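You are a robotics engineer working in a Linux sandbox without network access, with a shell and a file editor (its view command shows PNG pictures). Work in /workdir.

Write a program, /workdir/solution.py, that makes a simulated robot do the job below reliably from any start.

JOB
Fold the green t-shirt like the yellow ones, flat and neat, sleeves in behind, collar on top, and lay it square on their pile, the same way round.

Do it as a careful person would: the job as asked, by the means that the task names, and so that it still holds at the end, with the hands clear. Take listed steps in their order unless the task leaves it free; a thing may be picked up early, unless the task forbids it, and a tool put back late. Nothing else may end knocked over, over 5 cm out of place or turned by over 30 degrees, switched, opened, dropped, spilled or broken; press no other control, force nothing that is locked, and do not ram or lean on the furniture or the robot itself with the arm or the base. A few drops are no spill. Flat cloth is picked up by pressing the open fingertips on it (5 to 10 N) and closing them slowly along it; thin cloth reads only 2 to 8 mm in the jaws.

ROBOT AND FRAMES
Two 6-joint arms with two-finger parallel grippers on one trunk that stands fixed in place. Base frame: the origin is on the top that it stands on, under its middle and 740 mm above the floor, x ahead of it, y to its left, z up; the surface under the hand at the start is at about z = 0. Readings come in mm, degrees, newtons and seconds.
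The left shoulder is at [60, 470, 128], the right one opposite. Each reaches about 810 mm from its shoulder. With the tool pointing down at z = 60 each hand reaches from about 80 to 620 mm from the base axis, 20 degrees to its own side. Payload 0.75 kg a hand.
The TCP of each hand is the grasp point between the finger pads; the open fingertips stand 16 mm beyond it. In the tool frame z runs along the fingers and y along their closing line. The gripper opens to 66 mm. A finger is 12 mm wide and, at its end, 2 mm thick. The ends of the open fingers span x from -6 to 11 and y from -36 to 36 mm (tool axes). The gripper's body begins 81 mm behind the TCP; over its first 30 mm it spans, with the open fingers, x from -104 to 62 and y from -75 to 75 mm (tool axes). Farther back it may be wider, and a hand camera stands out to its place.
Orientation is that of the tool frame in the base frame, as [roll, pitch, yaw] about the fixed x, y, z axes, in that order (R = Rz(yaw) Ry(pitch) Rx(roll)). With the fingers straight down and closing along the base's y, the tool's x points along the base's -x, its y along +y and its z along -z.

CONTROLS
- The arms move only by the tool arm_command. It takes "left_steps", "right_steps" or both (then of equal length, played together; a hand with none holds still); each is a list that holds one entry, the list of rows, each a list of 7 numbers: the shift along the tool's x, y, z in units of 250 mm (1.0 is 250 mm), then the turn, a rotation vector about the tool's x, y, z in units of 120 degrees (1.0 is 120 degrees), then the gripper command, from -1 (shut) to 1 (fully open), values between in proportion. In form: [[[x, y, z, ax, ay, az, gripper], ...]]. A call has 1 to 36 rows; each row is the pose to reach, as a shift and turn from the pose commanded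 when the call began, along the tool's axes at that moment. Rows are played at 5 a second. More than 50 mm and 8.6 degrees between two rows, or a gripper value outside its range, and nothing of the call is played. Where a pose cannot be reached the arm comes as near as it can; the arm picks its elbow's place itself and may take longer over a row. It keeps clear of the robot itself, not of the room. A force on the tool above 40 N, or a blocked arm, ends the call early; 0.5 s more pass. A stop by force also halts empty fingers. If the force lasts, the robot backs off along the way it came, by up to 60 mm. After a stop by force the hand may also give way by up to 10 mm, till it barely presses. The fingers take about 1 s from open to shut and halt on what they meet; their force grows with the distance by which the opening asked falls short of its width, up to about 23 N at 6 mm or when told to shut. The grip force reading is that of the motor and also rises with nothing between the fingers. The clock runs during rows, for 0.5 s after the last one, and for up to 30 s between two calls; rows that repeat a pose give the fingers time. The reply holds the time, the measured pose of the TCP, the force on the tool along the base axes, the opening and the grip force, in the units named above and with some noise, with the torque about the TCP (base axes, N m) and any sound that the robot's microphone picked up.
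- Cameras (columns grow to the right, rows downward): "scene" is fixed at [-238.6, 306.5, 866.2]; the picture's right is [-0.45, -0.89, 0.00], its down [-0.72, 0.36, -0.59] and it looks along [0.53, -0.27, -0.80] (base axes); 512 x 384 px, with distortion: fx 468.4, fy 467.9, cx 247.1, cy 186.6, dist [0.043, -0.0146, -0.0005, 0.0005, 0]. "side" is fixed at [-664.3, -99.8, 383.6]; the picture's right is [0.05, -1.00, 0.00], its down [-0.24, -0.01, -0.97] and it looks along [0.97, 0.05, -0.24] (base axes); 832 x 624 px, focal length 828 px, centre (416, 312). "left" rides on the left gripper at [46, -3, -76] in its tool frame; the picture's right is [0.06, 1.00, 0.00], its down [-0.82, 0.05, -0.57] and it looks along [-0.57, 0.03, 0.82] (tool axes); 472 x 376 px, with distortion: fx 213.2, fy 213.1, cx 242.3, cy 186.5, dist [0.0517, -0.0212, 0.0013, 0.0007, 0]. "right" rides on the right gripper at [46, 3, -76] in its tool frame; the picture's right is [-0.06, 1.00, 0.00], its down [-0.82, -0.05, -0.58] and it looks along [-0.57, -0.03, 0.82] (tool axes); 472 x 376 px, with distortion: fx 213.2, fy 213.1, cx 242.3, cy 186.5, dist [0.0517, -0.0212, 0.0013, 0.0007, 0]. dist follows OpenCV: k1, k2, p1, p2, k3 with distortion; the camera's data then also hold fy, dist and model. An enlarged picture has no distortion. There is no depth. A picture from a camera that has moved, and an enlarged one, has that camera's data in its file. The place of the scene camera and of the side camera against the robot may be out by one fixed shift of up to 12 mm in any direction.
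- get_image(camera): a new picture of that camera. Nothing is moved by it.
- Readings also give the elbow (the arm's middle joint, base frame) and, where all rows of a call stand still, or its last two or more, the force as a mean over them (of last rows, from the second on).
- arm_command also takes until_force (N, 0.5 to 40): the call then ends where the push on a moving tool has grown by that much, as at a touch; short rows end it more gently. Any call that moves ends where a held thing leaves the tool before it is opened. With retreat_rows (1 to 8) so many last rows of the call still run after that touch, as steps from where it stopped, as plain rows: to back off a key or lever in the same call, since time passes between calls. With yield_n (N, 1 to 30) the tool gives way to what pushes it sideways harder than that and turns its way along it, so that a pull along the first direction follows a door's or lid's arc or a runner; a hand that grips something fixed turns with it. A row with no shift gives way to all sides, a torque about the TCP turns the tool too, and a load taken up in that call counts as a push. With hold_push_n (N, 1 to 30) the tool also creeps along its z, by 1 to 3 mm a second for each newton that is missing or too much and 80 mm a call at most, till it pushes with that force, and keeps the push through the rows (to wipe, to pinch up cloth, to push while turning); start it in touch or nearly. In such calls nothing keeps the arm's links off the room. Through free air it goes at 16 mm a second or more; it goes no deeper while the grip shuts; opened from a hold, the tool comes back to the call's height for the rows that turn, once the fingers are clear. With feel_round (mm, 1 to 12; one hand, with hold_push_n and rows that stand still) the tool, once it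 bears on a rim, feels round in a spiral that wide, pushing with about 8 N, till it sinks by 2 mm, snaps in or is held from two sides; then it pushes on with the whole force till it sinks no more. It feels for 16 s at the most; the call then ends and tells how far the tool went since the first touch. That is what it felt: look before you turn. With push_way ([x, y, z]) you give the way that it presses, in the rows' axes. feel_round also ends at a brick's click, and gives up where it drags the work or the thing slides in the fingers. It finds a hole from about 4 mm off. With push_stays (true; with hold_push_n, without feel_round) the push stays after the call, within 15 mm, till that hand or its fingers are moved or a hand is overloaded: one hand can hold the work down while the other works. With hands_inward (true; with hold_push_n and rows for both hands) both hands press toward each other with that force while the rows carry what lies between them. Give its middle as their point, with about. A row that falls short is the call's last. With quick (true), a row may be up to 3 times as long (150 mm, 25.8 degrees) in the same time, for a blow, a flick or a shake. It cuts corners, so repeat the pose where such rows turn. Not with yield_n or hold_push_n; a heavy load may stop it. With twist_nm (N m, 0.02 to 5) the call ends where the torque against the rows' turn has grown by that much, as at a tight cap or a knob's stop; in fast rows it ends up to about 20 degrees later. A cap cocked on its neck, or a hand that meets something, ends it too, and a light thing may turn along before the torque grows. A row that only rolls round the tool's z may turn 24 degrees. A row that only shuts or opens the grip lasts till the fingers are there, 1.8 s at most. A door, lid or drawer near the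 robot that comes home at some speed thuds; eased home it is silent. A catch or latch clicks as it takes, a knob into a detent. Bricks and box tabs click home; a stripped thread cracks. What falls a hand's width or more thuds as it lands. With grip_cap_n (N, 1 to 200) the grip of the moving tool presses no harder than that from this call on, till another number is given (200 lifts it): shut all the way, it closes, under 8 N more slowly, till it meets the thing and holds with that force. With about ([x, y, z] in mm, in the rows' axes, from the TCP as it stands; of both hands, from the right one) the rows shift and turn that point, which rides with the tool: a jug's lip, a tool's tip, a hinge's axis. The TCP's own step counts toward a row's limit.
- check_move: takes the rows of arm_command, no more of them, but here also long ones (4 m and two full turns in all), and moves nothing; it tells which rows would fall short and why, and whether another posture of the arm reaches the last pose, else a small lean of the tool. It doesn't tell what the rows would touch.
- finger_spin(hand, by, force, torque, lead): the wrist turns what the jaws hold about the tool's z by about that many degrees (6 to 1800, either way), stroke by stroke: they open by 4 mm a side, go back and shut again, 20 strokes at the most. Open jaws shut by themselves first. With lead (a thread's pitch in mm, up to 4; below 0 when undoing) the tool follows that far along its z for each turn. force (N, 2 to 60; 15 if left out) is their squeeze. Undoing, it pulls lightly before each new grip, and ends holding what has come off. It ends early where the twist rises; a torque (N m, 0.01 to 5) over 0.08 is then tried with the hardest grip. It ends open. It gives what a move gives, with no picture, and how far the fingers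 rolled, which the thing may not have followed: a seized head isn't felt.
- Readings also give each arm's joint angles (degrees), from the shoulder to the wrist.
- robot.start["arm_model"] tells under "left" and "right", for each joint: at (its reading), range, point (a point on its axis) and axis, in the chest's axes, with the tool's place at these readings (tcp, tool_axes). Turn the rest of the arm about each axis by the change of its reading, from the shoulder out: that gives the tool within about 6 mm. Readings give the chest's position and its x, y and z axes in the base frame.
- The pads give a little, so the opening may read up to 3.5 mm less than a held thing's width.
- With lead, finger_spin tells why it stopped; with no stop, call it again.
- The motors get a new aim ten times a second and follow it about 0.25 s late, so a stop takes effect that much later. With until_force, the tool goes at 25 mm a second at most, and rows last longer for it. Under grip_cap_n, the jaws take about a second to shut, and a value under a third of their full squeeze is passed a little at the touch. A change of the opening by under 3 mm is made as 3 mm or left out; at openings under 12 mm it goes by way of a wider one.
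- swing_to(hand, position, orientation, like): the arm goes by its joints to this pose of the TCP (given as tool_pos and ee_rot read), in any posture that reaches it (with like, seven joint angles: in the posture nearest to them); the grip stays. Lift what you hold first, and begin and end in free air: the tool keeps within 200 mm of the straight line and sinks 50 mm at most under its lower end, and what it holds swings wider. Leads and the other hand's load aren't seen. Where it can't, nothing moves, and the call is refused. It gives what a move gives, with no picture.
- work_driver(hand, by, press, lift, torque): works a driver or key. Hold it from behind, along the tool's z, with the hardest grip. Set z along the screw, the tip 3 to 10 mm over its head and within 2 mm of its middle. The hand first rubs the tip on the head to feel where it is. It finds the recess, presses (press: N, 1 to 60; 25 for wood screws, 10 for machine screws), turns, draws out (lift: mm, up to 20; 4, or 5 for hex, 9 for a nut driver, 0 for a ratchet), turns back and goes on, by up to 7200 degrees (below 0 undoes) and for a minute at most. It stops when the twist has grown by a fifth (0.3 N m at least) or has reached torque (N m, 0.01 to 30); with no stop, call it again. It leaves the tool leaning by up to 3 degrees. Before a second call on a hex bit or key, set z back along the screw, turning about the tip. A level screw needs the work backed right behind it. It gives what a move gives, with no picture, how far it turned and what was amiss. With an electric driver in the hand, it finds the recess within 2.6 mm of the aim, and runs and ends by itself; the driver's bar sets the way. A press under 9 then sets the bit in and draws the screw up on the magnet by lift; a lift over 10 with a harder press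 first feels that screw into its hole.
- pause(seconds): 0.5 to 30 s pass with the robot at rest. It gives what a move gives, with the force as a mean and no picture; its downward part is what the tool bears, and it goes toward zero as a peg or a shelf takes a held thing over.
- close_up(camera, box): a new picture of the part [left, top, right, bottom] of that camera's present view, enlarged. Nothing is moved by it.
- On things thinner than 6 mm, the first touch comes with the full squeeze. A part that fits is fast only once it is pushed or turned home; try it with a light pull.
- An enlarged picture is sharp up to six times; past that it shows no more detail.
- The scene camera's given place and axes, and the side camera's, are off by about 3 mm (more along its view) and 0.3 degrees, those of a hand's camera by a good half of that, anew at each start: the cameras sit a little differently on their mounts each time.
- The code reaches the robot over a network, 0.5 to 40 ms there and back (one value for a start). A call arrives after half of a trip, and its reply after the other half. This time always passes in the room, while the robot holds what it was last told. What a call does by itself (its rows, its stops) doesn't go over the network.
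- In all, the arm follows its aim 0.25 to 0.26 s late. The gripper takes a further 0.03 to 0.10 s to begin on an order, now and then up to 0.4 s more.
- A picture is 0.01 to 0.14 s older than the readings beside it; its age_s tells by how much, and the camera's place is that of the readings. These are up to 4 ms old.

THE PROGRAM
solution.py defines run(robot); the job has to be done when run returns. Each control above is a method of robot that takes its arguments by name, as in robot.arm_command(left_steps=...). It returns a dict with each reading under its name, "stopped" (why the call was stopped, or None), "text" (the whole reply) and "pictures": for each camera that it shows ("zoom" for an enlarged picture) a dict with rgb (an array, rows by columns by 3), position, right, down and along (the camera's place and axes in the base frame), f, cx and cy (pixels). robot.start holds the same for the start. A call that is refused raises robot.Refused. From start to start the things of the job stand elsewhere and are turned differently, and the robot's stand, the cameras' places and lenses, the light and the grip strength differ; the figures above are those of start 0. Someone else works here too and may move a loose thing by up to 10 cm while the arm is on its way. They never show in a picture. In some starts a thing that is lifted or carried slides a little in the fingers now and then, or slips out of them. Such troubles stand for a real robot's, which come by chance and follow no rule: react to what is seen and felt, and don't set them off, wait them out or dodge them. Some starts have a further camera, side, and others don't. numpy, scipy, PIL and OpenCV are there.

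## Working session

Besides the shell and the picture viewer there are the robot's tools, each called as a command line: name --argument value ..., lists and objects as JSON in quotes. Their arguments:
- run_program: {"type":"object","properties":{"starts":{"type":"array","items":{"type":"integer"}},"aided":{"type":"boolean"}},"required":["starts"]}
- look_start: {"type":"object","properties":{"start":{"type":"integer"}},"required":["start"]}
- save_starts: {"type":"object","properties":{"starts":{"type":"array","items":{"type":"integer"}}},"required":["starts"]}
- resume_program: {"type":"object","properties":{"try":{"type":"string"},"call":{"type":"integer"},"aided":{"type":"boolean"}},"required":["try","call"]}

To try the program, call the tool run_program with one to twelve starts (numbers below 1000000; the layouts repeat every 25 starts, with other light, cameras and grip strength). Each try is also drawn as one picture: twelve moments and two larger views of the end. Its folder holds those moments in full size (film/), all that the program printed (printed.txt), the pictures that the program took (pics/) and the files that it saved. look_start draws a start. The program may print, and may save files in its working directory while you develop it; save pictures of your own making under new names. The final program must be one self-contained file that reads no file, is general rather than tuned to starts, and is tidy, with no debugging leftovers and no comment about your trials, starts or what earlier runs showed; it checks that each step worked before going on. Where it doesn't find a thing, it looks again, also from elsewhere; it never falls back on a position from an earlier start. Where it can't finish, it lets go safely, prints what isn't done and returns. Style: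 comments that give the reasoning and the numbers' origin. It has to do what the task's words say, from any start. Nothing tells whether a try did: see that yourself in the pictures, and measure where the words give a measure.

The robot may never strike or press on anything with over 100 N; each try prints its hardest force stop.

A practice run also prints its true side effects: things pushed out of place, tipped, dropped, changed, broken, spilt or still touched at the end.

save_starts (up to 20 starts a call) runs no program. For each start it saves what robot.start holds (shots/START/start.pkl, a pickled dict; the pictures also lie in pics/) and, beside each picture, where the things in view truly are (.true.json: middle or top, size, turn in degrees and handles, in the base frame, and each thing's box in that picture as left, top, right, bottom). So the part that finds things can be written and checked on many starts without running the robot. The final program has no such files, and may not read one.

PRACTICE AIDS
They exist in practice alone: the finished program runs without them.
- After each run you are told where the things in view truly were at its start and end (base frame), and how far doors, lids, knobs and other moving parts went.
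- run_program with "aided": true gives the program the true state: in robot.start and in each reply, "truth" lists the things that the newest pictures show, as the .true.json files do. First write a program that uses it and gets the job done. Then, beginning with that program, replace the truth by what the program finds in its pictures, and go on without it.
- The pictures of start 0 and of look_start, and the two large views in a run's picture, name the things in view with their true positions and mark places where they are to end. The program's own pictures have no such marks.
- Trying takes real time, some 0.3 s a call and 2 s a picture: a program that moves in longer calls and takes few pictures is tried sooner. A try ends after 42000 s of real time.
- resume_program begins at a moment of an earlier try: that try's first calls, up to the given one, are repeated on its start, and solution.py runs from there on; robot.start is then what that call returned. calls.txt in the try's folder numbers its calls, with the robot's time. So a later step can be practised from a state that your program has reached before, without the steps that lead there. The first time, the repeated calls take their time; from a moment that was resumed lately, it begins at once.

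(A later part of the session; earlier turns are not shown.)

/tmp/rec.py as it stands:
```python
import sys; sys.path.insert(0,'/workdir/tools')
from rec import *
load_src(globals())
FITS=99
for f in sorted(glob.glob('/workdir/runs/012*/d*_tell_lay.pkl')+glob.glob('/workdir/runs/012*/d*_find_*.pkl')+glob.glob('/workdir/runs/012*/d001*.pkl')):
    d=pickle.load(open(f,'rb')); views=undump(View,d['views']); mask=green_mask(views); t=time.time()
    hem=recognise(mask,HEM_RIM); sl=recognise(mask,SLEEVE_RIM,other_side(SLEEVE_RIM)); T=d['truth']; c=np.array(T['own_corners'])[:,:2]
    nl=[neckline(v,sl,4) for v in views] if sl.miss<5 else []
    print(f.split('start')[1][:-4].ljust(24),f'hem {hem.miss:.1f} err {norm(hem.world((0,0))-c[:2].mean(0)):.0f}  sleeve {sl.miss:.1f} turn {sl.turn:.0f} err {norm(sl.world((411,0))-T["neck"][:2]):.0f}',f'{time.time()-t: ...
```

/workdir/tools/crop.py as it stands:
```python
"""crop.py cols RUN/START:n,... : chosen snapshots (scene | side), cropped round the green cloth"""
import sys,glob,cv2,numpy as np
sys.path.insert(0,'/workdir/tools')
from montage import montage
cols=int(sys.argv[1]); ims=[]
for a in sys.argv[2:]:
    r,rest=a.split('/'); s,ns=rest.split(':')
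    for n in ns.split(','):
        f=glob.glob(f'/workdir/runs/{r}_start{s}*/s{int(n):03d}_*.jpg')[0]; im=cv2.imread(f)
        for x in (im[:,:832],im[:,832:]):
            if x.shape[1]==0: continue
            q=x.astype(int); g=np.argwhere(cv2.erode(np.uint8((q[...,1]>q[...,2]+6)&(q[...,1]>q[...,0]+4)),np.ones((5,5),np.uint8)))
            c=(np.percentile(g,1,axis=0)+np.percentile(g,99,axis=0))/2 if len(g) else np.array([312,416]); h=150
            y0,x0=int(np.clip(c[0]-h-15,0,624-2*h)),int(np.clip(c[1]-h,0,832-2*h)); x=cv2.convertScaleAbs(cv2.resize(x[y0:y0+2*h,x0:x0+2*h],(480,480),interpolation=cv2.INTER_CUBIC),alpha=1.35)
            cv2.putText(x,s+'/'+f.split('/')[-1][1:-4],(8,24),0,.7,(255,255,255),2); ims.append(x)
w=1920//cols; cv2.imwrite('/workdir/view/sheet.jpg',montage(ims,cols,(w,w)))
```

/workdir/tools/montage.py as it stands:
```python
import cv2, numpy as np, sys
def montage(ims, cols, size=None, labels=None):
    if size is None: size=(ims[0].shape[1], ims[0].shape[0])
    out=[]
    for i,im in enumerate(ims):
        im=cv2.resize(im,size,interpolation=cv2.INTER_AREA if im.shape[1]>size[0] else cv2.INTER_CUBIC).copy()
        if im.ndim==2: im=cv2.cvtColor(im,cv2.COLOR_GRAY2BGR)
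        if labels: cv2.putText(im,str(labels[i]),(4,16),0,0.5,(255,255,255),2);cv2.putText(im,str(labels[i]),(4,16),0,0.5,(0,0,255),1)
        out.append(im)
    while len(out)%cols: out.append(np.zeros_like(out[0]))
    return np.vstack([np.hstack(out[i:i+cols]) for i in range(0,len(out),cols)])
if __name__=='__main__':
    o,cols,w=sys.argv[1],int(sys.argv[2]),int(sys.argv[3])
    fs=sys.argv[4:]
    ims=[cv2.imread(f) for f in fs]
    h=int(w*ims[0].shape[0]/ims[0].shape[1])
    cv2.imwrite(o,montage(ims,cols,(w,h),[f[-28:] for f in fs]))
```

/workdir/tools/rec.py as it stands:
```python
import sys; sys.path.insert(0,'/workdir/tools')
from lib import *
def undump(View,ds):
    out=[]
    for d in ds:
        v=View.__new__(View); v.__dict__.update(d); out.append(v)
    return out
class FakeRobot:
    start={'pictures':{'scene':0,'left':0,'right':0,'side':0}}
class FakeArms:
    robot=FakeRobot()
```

```bash
cd /workdir; for s in 408 412 405 418; do echo "== $s"; sed -n '/> stack/,$p' runs/014_start$s/log.txt | grep -E "nip \(|SNAP" | cut -c1-170; grep -E "< find_strip" runs/014_start$s/log.txt | tail -1 | cut -c1-200; done
```

```text
== 408
    > nip ({left:P([285. 185.   0.],y33,l[-8. -5.]),right:P([173. 114.   0.],y33,l[17. 11.])},5.0) t=181 real=3493
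      SNAP 28 nip corners [[160, 332, 5], [110, 257, 2], [276, 36, 5], [221, 23, 1]] neck [379, -2, 3] open 0.51 top 38.0
    SNAP 30 stack corners [[350, 150, 51], [204, 58, 53], [179, 13, 50], [319, 99, 57]] neck [357, 79, 27] open 0.16 top 261.0
      SNAP 31 carry corners [[291, -90, 68], [262, -287, 108], [274, -329, 116], [304, -144, 78]] neck [302, -162, 69] open 0.14 top 297.0
    SNAP 32 stack corners [[267, -103, 26], [167, -274, 9], [161, -320, 1], [255, -124, 44]] neck [266, -153, 42] open 0.36 top 75.0
    SNAP 33 release corners [[266, -103, 26], [166, -273, 8], [160, -320, 1], [255, -124, 44]] neck [265, -153, 42] open 0.37 top 74.0
SNAP 35 end corners [[266, -103, 26], [166, -273, 8], [160, -320, 1], [255, -124, 44]] neck [265, -153, 42] open 0.37 top 74.0
< find_strip Lie([126. 312.],-57.5,m0.0)
== 412
    > nip ({left:P([259. 178.   0.],y34,l[-17. -11.]),right:P([164. 114.   0.],y34,l[17. 11.])},5.0) t=241 real=5246
      SNAP 41 nip corners [[163, 316, 2], [58, 241, 7], [329, 76, 6], [235, 68, 1]] neck [348, -13, 2] open 0.45 top 39.0
    SNAP 43 stack corners [[289, 252, 62], [132, 140, 70], [219, 150, 69], [233, 197, 48]] neck [232, 135, 22] open 0.13 top 258.0
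      SNAP 44 carry corners [[328, -117, 97], [300, -319, 100], [328, -251, 100], [361, -167, 78]] neck [340, -212, 74] open 0.13 top 298.0
    SNAP 45 stack corners [[278, -127, 31], [189, -304, 34], [250, -244, 45], [300, -141, 26]] neck [293, -219, 42] open 0.32 top 92.0
    SNAP 46 release corners [[274, -127, 29], [188, -304, 34], [249, -243, 43], [299, -141, 26]] neck [291, -218, 43] open 0.33 top 87.0
SNAP 48 end corners [[274, -127, 29], [188, -304, 34], [249, -243, 43], [299, -141, 26]] neck [291, -218, 43] open 0.33 top 88.0
< find_strip Lie([103. 303.],-55.8,m0.0)
== 405
    > nip ({left:P([268. 172.   0.],y19,l[-9. -3.]),right:P([156.  95.   0.],y34,l[16. 11.])},5.0) t=199 real=4608
      SNAP 33 nip corners [[107, 302, 2], [75, 266, 2], [332, 79, 10], [214, 4, 1]] neck [344, -15, 2] open 0.46 top 37.0
    SNAP 35 stack corners [[225, 162, 36], [132, 127, 47], [197, 122, 61], [158, 105, 116]] neck [245, 133, 40] open 0.12 top 257.0
      SNAP 36 carry corners [[196, -146, 74], [244, -247, 85], [250, -220, 96], [237, -214, 148]] neck [206, -143, 79] open 0.11 top 296.0
    SNAP 37 stack corners [[158, -155, 46], [166, -326, 4], [193, -286, 45], [119, -265, 51]] neck [151, -162, 51] open 0.29 top 92.0
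    SNAP 38 release corners [[156, -155, 46], [166, -326, 2], [193, -285, 45], [120, -265, 50]] neck [146, -161, 51] open 0.31 top 87.0
SNAP 40 end corners [[155, -155, 46], [166, -326, 2], [193, -285, 45], [120, -265, 50]] neck [146, -161, 51] open 0.31 top 87.0
< find_strip Lie([108. 291.],-55.5,m0.0)
== 418
    > nip ({left:P([295. 158.   0.],y34,l[-17. -11.]),right:P([193.  89.   0.],y34,l[17. 11.])},5.0) t=218 real=4997
      SNAP 35 nip corners [[131, 250, 2], [124, 253, 2], [350, 58, 16], [231, -20, 4]] neck [373, -31, 2] open 0.44 top 41.0
    SNAP 37 stack corners [[303, 65, 62], [305, 70, 61], [360, 52, 111], [275, 34, 75]] neck [371, 27, 33] open 0.12 top 260.0
      SNAP 38 carry corners [[351, -258, 91], [341, -294, 100], [381, -262, 141], [350, -300, 107]] neck [397, -256, 70] open 0.12 top 294.0
    SNAP 39 stack corners [[296, -248, 45], [263, -304, 46], [250, -257, 64], [282, -288, 49]] neck [324, -253, 44] open 0.28 top 80.0
    SNAP 40 release corners [[295, -247, 45], [263, -304, 46], [250, -257, 64], [281, -287, 49]] neck [323, -252, 43] open 0.29 top 80.0
SNAP 42 end corners [[295, -247, 45], [263, -304, 46], [250, -257, 64], [281, -287, 49]] neck [323, -252, 43] open 0.29 top 80.0
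< find_strip Lie([134. 279.],-55.9,m0.0)
```

```bash
cd /workdir; sed -i 's/g=np.argwhere(cv2.erode(np.uint8((q\[...,1\]>q\[...,2\]+6)&(q\[...,1\]>q\[...,0\]+4))/g=np.argwhere(cv2.erode(np.uint8((q[...,1]>q[...,2]*1.3+3)\&(q[...,1]>q[...,0]*1.12+2)\&(q[...,1]<150))/' tools/crop.py; python3 tools/crop.py 4 014/408:28,30,31 014/412:41,43,44 014/418:38,42
```

```text
(no output)
```

View /workdir/view/sheet.jpg

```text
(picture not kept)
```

```bash
cd /workdir; BOX="(40,700,-380,440)" python3 tools/top.py view/t.jpg 5 $(ls runs/016_start616/d*find_ends.pkl | tail -n +2 | head -5) $(ls runs/016_start600/d*find_ends.pkl | tail -n +2| head -4) $(ls runs/016_start613/d*find_ends.pkl | tail -n +2| head -5) $(ls runs/016_start603/d*find_ends.pkl | tail -n +2| head -6); for s in 616 600 613 603; do echo "== $s"; grep -E "< find_ends" runs/016_start$s/log.txt | cut -c1-120; done
```

```text
== 616
  < find_ends (None,None)
  < find_ends (None,None)
  < find_ends (None,None)
  < find_ends (None,None)
  < find_ends (None,None)
== 600
  < find_ends (None,None)
  < find_ends (None,None)
  < find_ends (None,None)
  < find_ends (None,Lie([707. 238.],-156.6,m2.9))
  < find_ends (None,None)
== 613
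  < find_ends (None,None)
  < find_ends (None,None)
  < find_ends (None,Lie([595. 316.],-157.0,m3.9))
  < find_ends (None,Lie([665. 339.],-137.1,m4.4))
  < find_ends (None,Lie([478. 330.],-118.0,m4.2))
  < find_ends (None,Lie([479. 330.],-118.0,m4.2))
== 603
  < find_ends (None,None)
  < find_ends (None,Lie([624. -93.],144.0,m2.5))
  < find_ends (Lie([206.  29.],0.8,m2.1),None)
  < find_ends (None,Lie([107. 241.],-45.3,m3.1))
  < find_ends (None,Lie([137. 220.],-43.4,m1.8))
  < find_ends (Lie([383. 203.],-59.1,m4.7),None)
  < find_ends (None,Lie([ 68. 204.],-38.7,m2.8))
```

View /workdir/view/t.jpg

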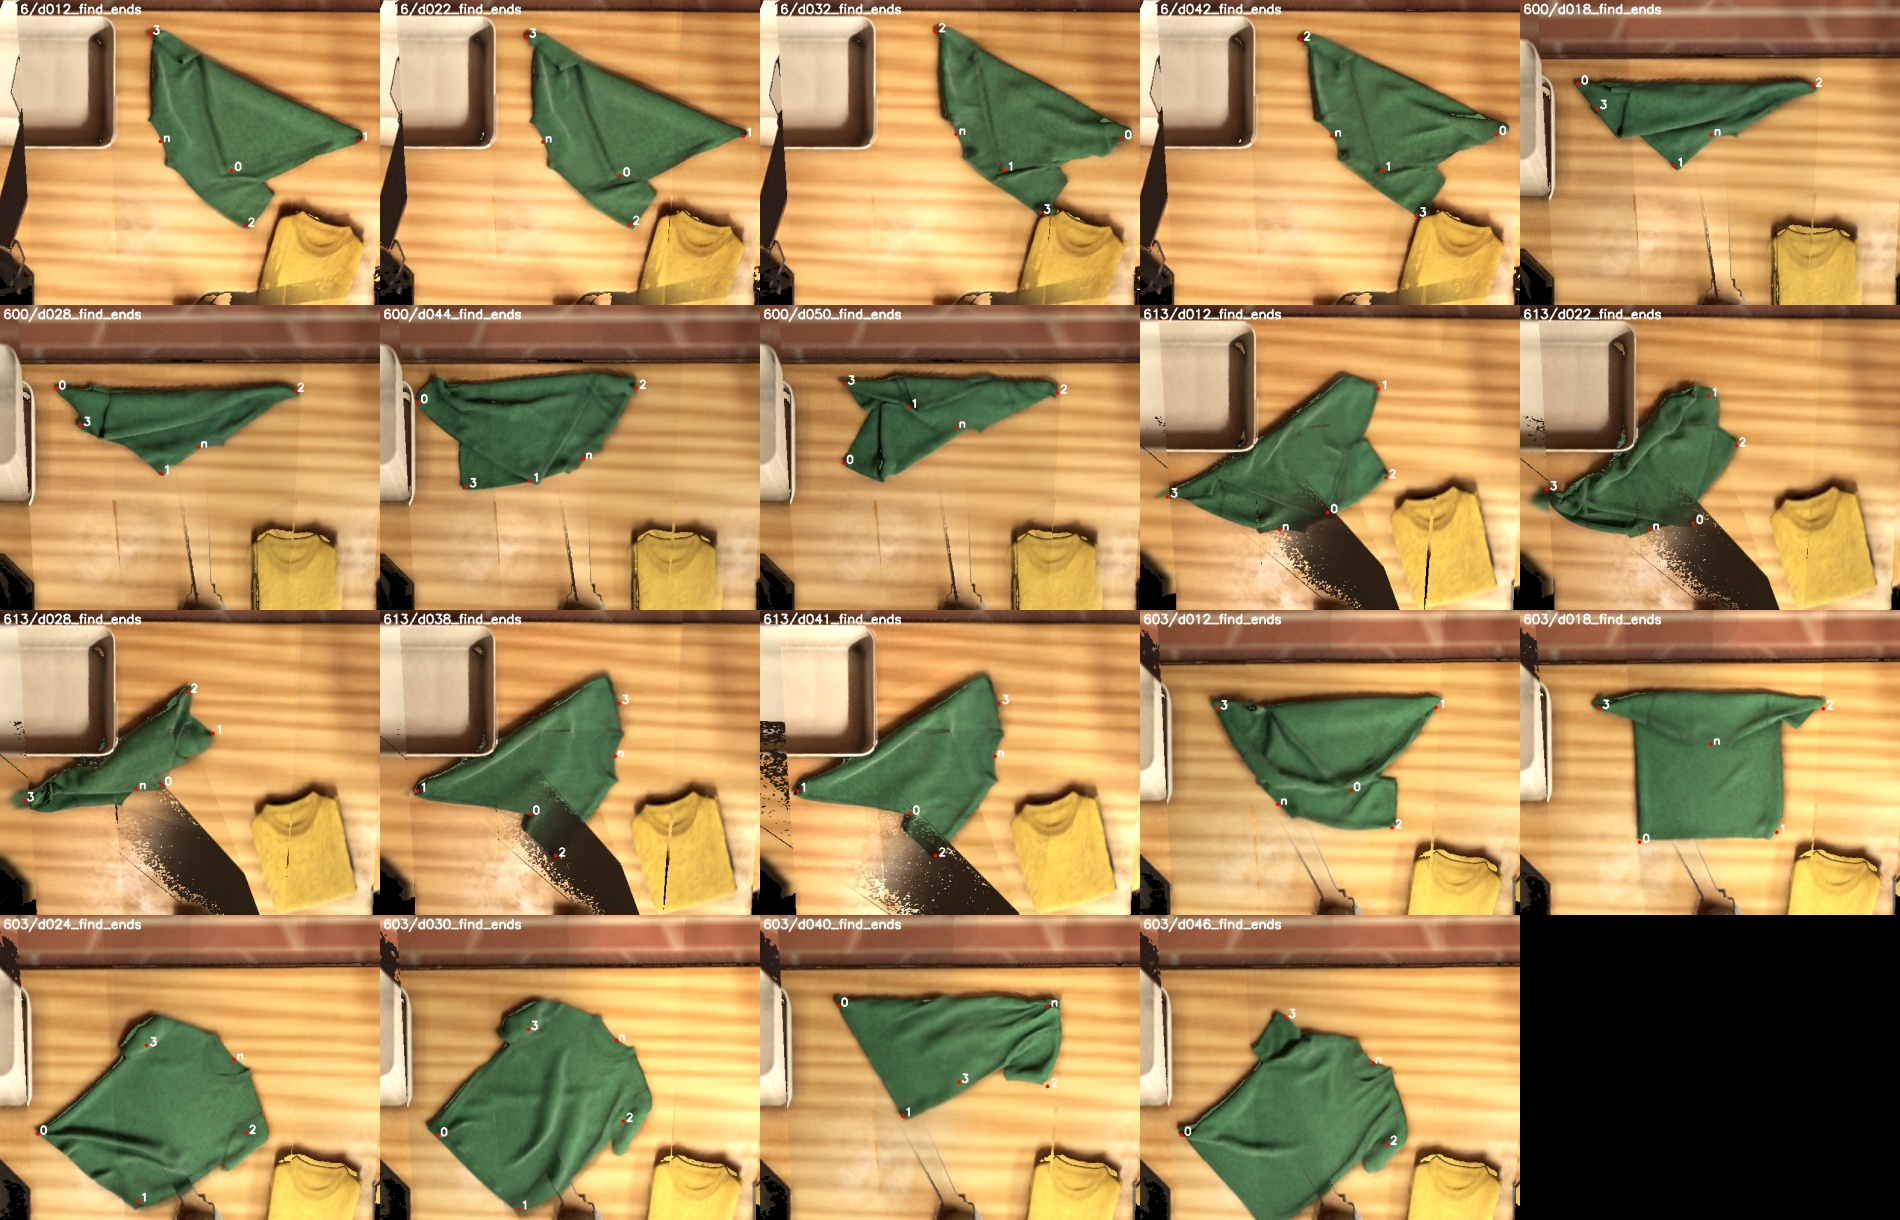

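```bash
cd /workdir && ls src dev tools && wc -l src/*.py dev/*.py && cat src/i_job.py
```

```text
dev:
aided1.py
hooks.py
var1.py
var2.py
var3.py
var4.py
var5.py
var6.py

src:
a_head.py
b_kin.py
c_arms.py
d_view.py
e_see.py
f_room.py
g_skills.py
h_shirt.py
i_job.py

tools:
after.py
ba.py
baskets.py
build.py
cam.py
colours.py
crop.py
dry.py
kin_all.sh
lib.py
montage.py
necks.py
nips.py
pick.py
places.py
rec.py
sfm.py
sheet.py
shots.py
sim.py
stages.py
story.sh
strips.py
templ.py
top.py
truth.py
   72 src/a_head.py
   72 src/b_kin.py
  132 src/c_arms.py
  161 src/d_view.py
  178 src/e_see.py
   94 src/f_room.py
  282 src/g_skills.py
  152 src/h_shirt.py
  334 src/i_job.py
   24 dev/aided1.py
   92 dev/hooks.py
    9 dev/var1.py
   13 dev/var2.py
   13 dev/var3.py
   20 dev/var4.py
   19 dev/var5.py
   30 dev/var6.py
 1697 total


# ------------------------------------------------------------------- the job
# This cloth is limp: whatever lies outside the line between the two hands flops over, and a fold
# that hangs free swings open. So each hold lays open what the next one needs (one corner, two far
# corners, the sleeves, the hem), and once the sides are in, no long loose end leaves the table.
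HIGH = 545.        # the shirt hangs free from any of its points
STRETCH = 12.      # friction keeps two hands about this much closer than they are told to be
DIAGONAL = norm(SLEEVE - HEM * MIRROR) - 2 * INSET + STRETCH
ROUND = 6.         # length that the round of a fold takes up
WAD = 10.          # cloth between the fingertips and the crest of the fold that they hold
STRIP, PACKET = 10., 20.    # heights of the edges, with the sides in and once folded in half
TUCK = 118.        # a flap of the strip that is short enough to hang without swinging open
BEND = 25.         # length that the round of a fold across the whole strip takes up
GAP = 35.          # the hem ends this far short of the collar's tips, well under the shoulders
PLEAT = 18.        # what the jaws gather on each side of their middle
TURNING = 1.69
TAPER = 10.
TAUT = 20.
LIFT = 60.
CLOSING, EDGE_IN, WIDE, TILT = 0., 22., OPEN, 20.


class Folder(Skills):
    """The steps of the job. Each ends in a state that it has checked, or raises Setback."""

    def take_corner(self, avoid):
        """Pinch the corner that sticks out farthest, but none of those to avoid; gives the hand that has it."""
        # Seen from aside, a bulge of a heap seems to stick out beyond it: look from above.
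        middle = spots(largest(green_mask(self.views))).mean(0)
        self.views += self.look_at(L if middle[1] > 0 else R, middle)
        mask = largest(green_mask(self.views))
        outline, middle = outline_of(mask), spots(mask).mean(0)
        within = {h: self.room.access(h, outline) > -15 for h in HANDS}
        out = norm(outline - middle) * (within[L] | within[R])
        for point in avoid:
            out[norm(outline - point) < 150] *= .1
        while out.any():
            hand, corner = L if within[L][out.argmax()] else R, outline[out.argmax()]
            with contextlib.suppress(Blocked):
                self.rest(OTHER[hand])
                self.pinch({hand: corner_toward(heading(corner - middle), corner, 35)})
                return hand
            out[norm(outline - corner) < 50] = 0
        raise Setback('the shirt is out of reach')

    def hoist(self, hand, xy):
        """Let the shirt hang from one hand above this point."""
        tip = self.arms.pose[hand].tip
        self.guide({hand: at(tip, 130)}, {hand: np.maximum(tip, (170, -np.inf, 330))}, {hand: at(xy, HIGH)}, step=48)

    def swap_hands(self, neck):
        """Give a sleeve to the other hand by way of the table: laid out anew, the shirt shows its other face."""
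        self.pinch({R: corner_toward(neck.turn - 75, neck.world(SLEEVE * MIRROR), 110)})
        lie = self.room.place(np.array([(-260, -120), (20, -60), (20, 60), (-260, 120)]),
                              [(h, (0, 0), REACH - 40) for h in HANDS] + [(R, (-150, 0), 590)], range(45, 136, 15))
        self.hoist(R, lie.world((-150, 0)))
        self.guide({R: at(lie.world((-150, 0)), 150)}, {R: at(lie.origin, 15)}, step=35)
        self.release(R)
        self.survey()
        self.pinch({L: corner_toward(lie.turn, lie.origin, 60)})
        return L

    def trail(self, hand):
        """Let the shirt hang from one hand, then draw its lowest end out on the table."""
        lie = self.room.place(np.array([(-40, -70), (220, -70), (220, 70), (-40, 70)]),
                              [(hand, (0, 0), 590), (OTHER[hand], (0, 0), REACH), (hand, (330, 0), REACH)],
                              SIDE[hand] * np.arange(90, 151, 15))
        self.hoist(hand, lie.world((-20, 0)))
        self.guide({hand: at(lie.world((330, 0)), 260)}, step=35)
        return lie

    def take_far_corners(self, hand):
        """From a hold with one hand to two far-apart corners in both.

        Wherever a shirt is held, a corner hangs lowest; from a corner, it is an opposite one.
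        """
        for _ in range(3):
            lie = self.trail(hand)
            self.survey()
            # To the scene camera, the part that still hangs would seem to lie beyond the lowest end.
            self.views = [view for view in self.views if view.camera in HANDS]
            self.pinch({OTHER[hand]: corner_toward(lie.turn + 180, lie.origin, 260)})
            # A dragged cloth that rises to a hand is longer than its span by 0.7 of that rise.
            held = self.arms.pose[hand].tip
            if norm((held - self.arms.pose[OTHER[hand]].tip)[:2]) + .7 * held[2] > DIAGONAL - 60:
                return
            self.guide({hand: at(held, 60)})
            self.release(hand)
            self.rest(hand)
            hand = OTHER[hand]
        raise Setback('no two corners of the shirt were found')

    def lay(self, span, start, end, depth, outline, visits, headings):
        """Let the shirt hang that deep between the hands, and lay it down as they go from start to end.

        These count along the frame of outline (its left half) and visits; see Room.place.
        """
        starts, ends = ({h: np.array([a, SIDE[h] * span / 2]) for h in HANDS} for a in (start, end))
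        visits = visits + [(h, ends[h], LONG_REACH) for h in HANDS]
        lie = self.room.place(np.vstack([outline, other_side(np.array(outline))]), visits, headings, starts)
        self.carry({h: at(lie.world(starts[h]), depth + 45) for h in HANDS})
        self.guide({h: at(lie.world(ends[h]), 15) for h in HANDS}, step=35)
        self.release(*HANDS)
        return lie

    def lay_doubled(self):
        """Laid down by two far corners, the shirt lies doubled, with its shoulders or its hem open."""
        visits = [(h, (-250, -15 * SIDE[h]), REACH) for h in HANDS] + [(L, (-150, 230), REACH), (L, (-290, 142), REACH)]
        self.lay(DIAGONAL, -405, 0, 340, [(10, 250), (-230, 170), (-330, 130)], visits, range(-30, 31, 5))

    def lay_by_sleeves(self, neck):
        """From the sleeves' tips the body hangs smooth, so the hem comes to lie open."""
        self.pinch({h: corner_toward(neck.turn - 75 * SIDE[h], neck.world(SLEEVE * (1, -SIDE[h])), 110) for h in HANDS})
        self.lay_doubled()

    def lay_flat(self, point, drag):
        """Lay the shirt down with the collar away; the hands hold this point of it and its mirror image."""
        span = np.clip(norm(self.arms.pose[L].tip - self.arms.pose[R].tip), 2 * point[1] - 10, 2 * point[1] + 15)
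        depth = max(point[0], COLLAR_TIP[0] - point[0]) + 7
        visits = [(R, (385, -98), REACH), (L, (INSET, -93), REACH), (L, SHOULDER_HOLD, REACH + 60)]
        visits += [(h, HEM_HOLD * (1, SIDE[h]), REACH + 50) for h in HANDS]
        # The free part of the table runs aslant, from beside the post to beyond the pile.
        return self.lay(span + TAUT, point[0] + np.sign(drag) * depth + drag, point[0], depth,
                        [(435, 60), (385, 170), (250, 190), (-20, 160)], visits, range(-50, -4, 5))

    def lay_by_hem(self, hem):
        self.pinch({h: corner_toward(hem.turn + 135 * SIDE[h], hem.world(HEM * (1, SIDE[h])), 50, 1.4 * INSET)
                    for h in HANDS})
        return self.lay_flat(HEM_HOLD, 30)

    def lay_by_shoulders(self, neck):
        self.pinch({h: neck.finder(SHOULDER_HOLD * (1, SIDE[h])) for h in HANDS})
        return self.lay_flat(SHOULDER_HOLD, -65)

    def find_ends(self, laid):
        """The matches of the hem and of the shoulders, or None for an end that does not lie open."""
        self.survey()
        mask = green_mask(self.views)
        hem = recognise(mask, [HEM_RIM], laid.turn if laid else 0)
        if not laid:
            return hem, recognise(mask, [SLEEVE_RIM, other_side(SLEEVE_RIM)], 180)
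        neck = Match(mask, NECK_RIM, laid)
        return hem, neck if neck.miss < FITS else None

    def find_collar(self, lie, height):
        """How far left of lie's axis the neckline is, or None if it does not show even from close by."""
        patch = np.array([at(lie.world((a, b)), height) for a in (320, 435) for b in (-85, 85)])
        hand = max(HANDS, key=lambda h: self.room.access(h, patch.mean(0)[None, :2])[0])
        views = list({view.camera: view for view in self.views if view.camera in HANDS}.values())
        for closer in (False, True):
            if closer:
                views = self.look_at(hand, patch.mean(0), 300)
            seen = [neckline(zoom, lie, height) for view in views for zoom in self.enlarged(view, patch)]
            plainness, offset = max(seen, default=(0, None))
            if plainness > PLAIN:
                return offset
        return None

    def shake_out(self, hand):
        """Begin anew from a hold with one hand. Gives the points that the next such hold is to avoid."""
        self.take_far_corners(hand)
        self.lay_doubled()
        # The same two corners would give the same result: every other time, begin elsewhere.
        self.starts += 1
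        return [] if self.starts % 2 else [self.arms.pose[h].tip[:2] for h in HANDS]

    def spread(self):
        """Lay the shirt down by one end after the other, till it lies flat on its back."""
        done, laid, avoid = [], None, []
        for _ in range(14):
            hem, neck = self.find_ends(laid)
            flat = laid and hem and neck and norm(hem.world(NAPE) - neck.world(NAPE)) < 45
            if flat and self.find_collar(neck, CLOTH) is not None:
                return hem, neck
            try:
                if laid and neck and not flat and 'shoulders' not in done and not (hem and hem.miss < neck.miss):
                    done.append('shoulders')
                    laid = self.lay_by_shoulders(neck)
                elif hem and not flat and done.count('hem') < 2:
                    done.append('hem')
                    laid = self.lay_by_hem(hem)
                elif neck and not laid and not done:
                    done.append('sleeves')
                    self.lay_by_sleeves(neck)
                else:
                    done, laid = [], None
                    avoid = self.shake_out(self.swap_hands(neck) if flat else self.take_corner(avoid))
            except Setback as setback:
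                print(f'Setback: {setback}')
                self.let_go()
                laid = None
        raise Setback('the shirt would not lie flat on its back')

    def find_strip(self, turn, height):
        self.survey()
        self.views += self.look_at(L, spots(green_mask(self.views, height)).mean(0), 380)
        return Strip(green_mask(self.views, height), turn)

    def fold_sides(self, hem, neck):
        """Fold both sides in behind, in one move.

        Lifted by the line of its right fold, the shirt hangs with that side behind it. The left side
        is laid down first; then the hands turn back and lay the middle on top of it.
        """
        half = HALF or (self.room.pile.width + ROUND) / 2
        # The hem is folded a little narrower, for it has to vanish under the shoulders.
        held = {R: below_shoulder(half + ROUND / 2), L: np.array([INSET, half + ROUND / 2 - TAPER])}
        self.pinch({R: neck.finder(held[R] * MIRROR), L: hem.finder(held[L] * MIRROR)})
        ends = {R: held[R][0] + STRETCH / 2, L: held[L][0] - STRETCH / 2}
        path = [(-1.43 * half, 375), (2.15 * half, TURNING * half), (.75 * half, TURNING * half - 5),
                (-.15 * half, 55), (WAD - half, 14)]
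        visits = [(h, (ends[h], path[n][0]), LONG_REACH + 30) for h in HANDS for n in (1, -1)]
        visits += [(h, (a, SIDE[h] * 75), REACH) for h in HANDS for a in (TUCK, 2 * TUCK + 20)]
        lie = self.room.place(np.array([(-10, 130), (-10, -100), (200, -100), (SLEEVE[0], -150), (430, -100), (430, 130)]),
                              visits, range(-80, -9, 5), {h: np.array([ends[h], path[0][0]]) for h in HANDS})
        stations = [{h: at(lie.world((ends[h], b)), z - 1.6 * TAPER * (h == L and 100 < z < 200)) for h in HANDS}
                    for b, z in path]
        self.carry(stations[0])
        self.guide(stations[1], step=32)
        self.guide(*stations[2:], step=28)
        self.release(*HANDS)
        strip = self.find_strip(lie.turn, STRIP)
        demand(abs(strip.width - 2 * half) < 20 and strip.stray < 18, 'the sides did not fold in straight')
        offset = self.find_collar(Lie(strip.world((strip.length - COLLAR_TIP[0], 0)), strip.turn), STRIP)
        demand(offset is not None and abs(offset) < 20, 'the collar is not in the middle')
        return strip

    def take_edges(self, strip, a, height, inset=18., closing=90., jaws=2 * PLEAT, tilt=0.):
        """Pinch both edges of the strip at a; gives a function for the hands' stations along a lie."""
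        self.pinch({h: strip.finder(a, SIDE[h], inset, closing) for h in HANDS}, jaws, height, tilt)
        across = {h: strip.own(self.arms.tip(h)[:2])[1] + SIDE[h] * STRETCH / 3 for h in HANDS}
        return lambda lie, a, z: {h: at(lie.world((a, across[h])), z) for h in HANDS}

    def tuck_hem(self, strip):
        """Turn the end of the hem under: lift the strip a little way above it, and lay it back down."""
        over = self.take_edges(strip, TUCK, STRIP)
        self.guide(over(strip, 2 * TUCK + 5, TUCK + 5), step=25)
        self.guide(over(strip, 2 * TUCK - 55, TUCK - 35), over(strip, TUCK - 5, 18), step=22)
        self.release(*HANDS)
        tucked = self.find_strip(strip.turn, STRIP + 5)
        demand(abs(strip.length - tucked.length - TUCK) < 35, 'the hem did not turn under')
        return tucked

    def fold_in_half(self, strip):
        """Fold the lower half in behind; hem and shoulders stay on the table throughout.

        With the hem turned under, the upper layer is drawn along over it. The fold rolls ahead like
        a track, until the shoulders lie on the hem.
        """
        tucked = self.tuck_hem(strip)
        hem = strip.length - tucked.length - BEND
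        held = hem + 32
        over = self.take_edges(tucked, held, STRIP)
        end = hem + GAP - (tucked.length - held - PLEAT)
        self.guide(over(tucked, held - 65, LIFT), over(tucked, end + LIFT / 2, LIFT), step=22)
        self.guide(over(tucked, end, 28), step=15)
        self.release(*HANDS)
        packet = self.find_strip(tucked.turn, PACKET)
        pile = self.room.pile
        demand(abs(packet.length - pile.length) < 22 and abs(packet.width - pile.width) < 22 and packet.stray < 15,
               'the halves do not lie on each other')
        packet.hem = strip.length - packet.length - BEND
        return packet

    def look_at_pile(self):
        """Views of the pile from above, and from the scene camera."""
        pile = self.room.pile
        views = [view for end in (-1, 1)
                 for view in self.look_at(R, pile.middle + end * 50 * unit(azimuth(R, pile.middle)), 400)]
        self.rest(R)
        return views + self.pictures('scene')

    def stack(self, packet):
        """Lift the packet by its open end, so that it hangs as a closed loop, and lay it on the pile."""
        pile = self.room.pile = Pile(self.look_at_pile(), self.room.pile)    # it may have been moved
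        self.room.update([])
        held = np.clip(packet.hem - 22, packet.length - 80, packet.length - 45)
        over = self.take_edges(packet, held, PACKET, EDGE_IN, CLOSING, WIDE, TILT)
        hanging = held - 15 * (CLOSING > 0)
        # The fold is at a = 0 of this frame when the packet lies in the middle of the pile.
        goal = Lie(pile.middle + (4 - packet.length / 2) * unit(pile.heading), pile.heading)
        self.guide(over(packet, 20, hanging), over(packet, 10, pile.top + hanging + 30), step=28)
        self.carry(over(goal, 40, pile.top + hanging + 30))
        # The mast can keep the left arm from the pile's near end.
        for start in range(-20, 50, 10):
            with contextlib.suppress(Blocked):
                self.guide(over(goal, start, pile.top + hanging + 15), over(goal, held - 8, pile.top + 50),
                           over(goal, held - 4, pile.top + PACKET - 2), step=24)
                return self.release(*HANDS)
        raise Blocked('the pile is out of reach')

    def inspect(self):
        self.survey()
        self.views += self.look_at_pile()

    def let_go(self):
        """Put whatever is held down on the free table, and take the hands away."""
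        arms = self.arms
        shut = [h for h in HANDS if arms.pose[h].opening == 0]
        lifted = [h for h in shut if arms.holds(h) and arms.pose[h].tip[2] > 110]
        with contextlib.suppress(Setback):
            if len(lifted) == 2:
                self.guide({h: at(arms.pose[h].tip, 80) for h in HANDS})
                lifted = []
        with contextlib.suppress(Setback):
            self.release(*(h for h in shut if h not in lifted[:1]))
        with contextlib.suppress(Setback):
            self.rest(*self.free_hands())
        for hand in lifted[:1]:
            with contextlib.suppress(Setback):
                spot = self.room.place(np.array([(-150, -150), (150, -150), (150, 150), (-150, 150)]),
                                       [(h, (0, 0), 580) for h in HANDS], [0]).origin
                self.guide({hand: at(spot, 400)}, {hand: at(spot, 70)})
            with contextlib.suppress(Setback):
                self.release(hand)
                self.rest(hand)


def run(robot):
    folder = Folder(robot)
    folder.get_bearings()
    for attempt in range(ATTEMPTS):
        try:
            folder.stack(folder.fold_in_half(folder.fold_sides(*folder.spread())))
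            folder.inspect()
            return
        except Setback as setback:
            print(f'Setback: {setback}')
            folder.let_go()


ATTEMPTS = 3
HALF = 0
```

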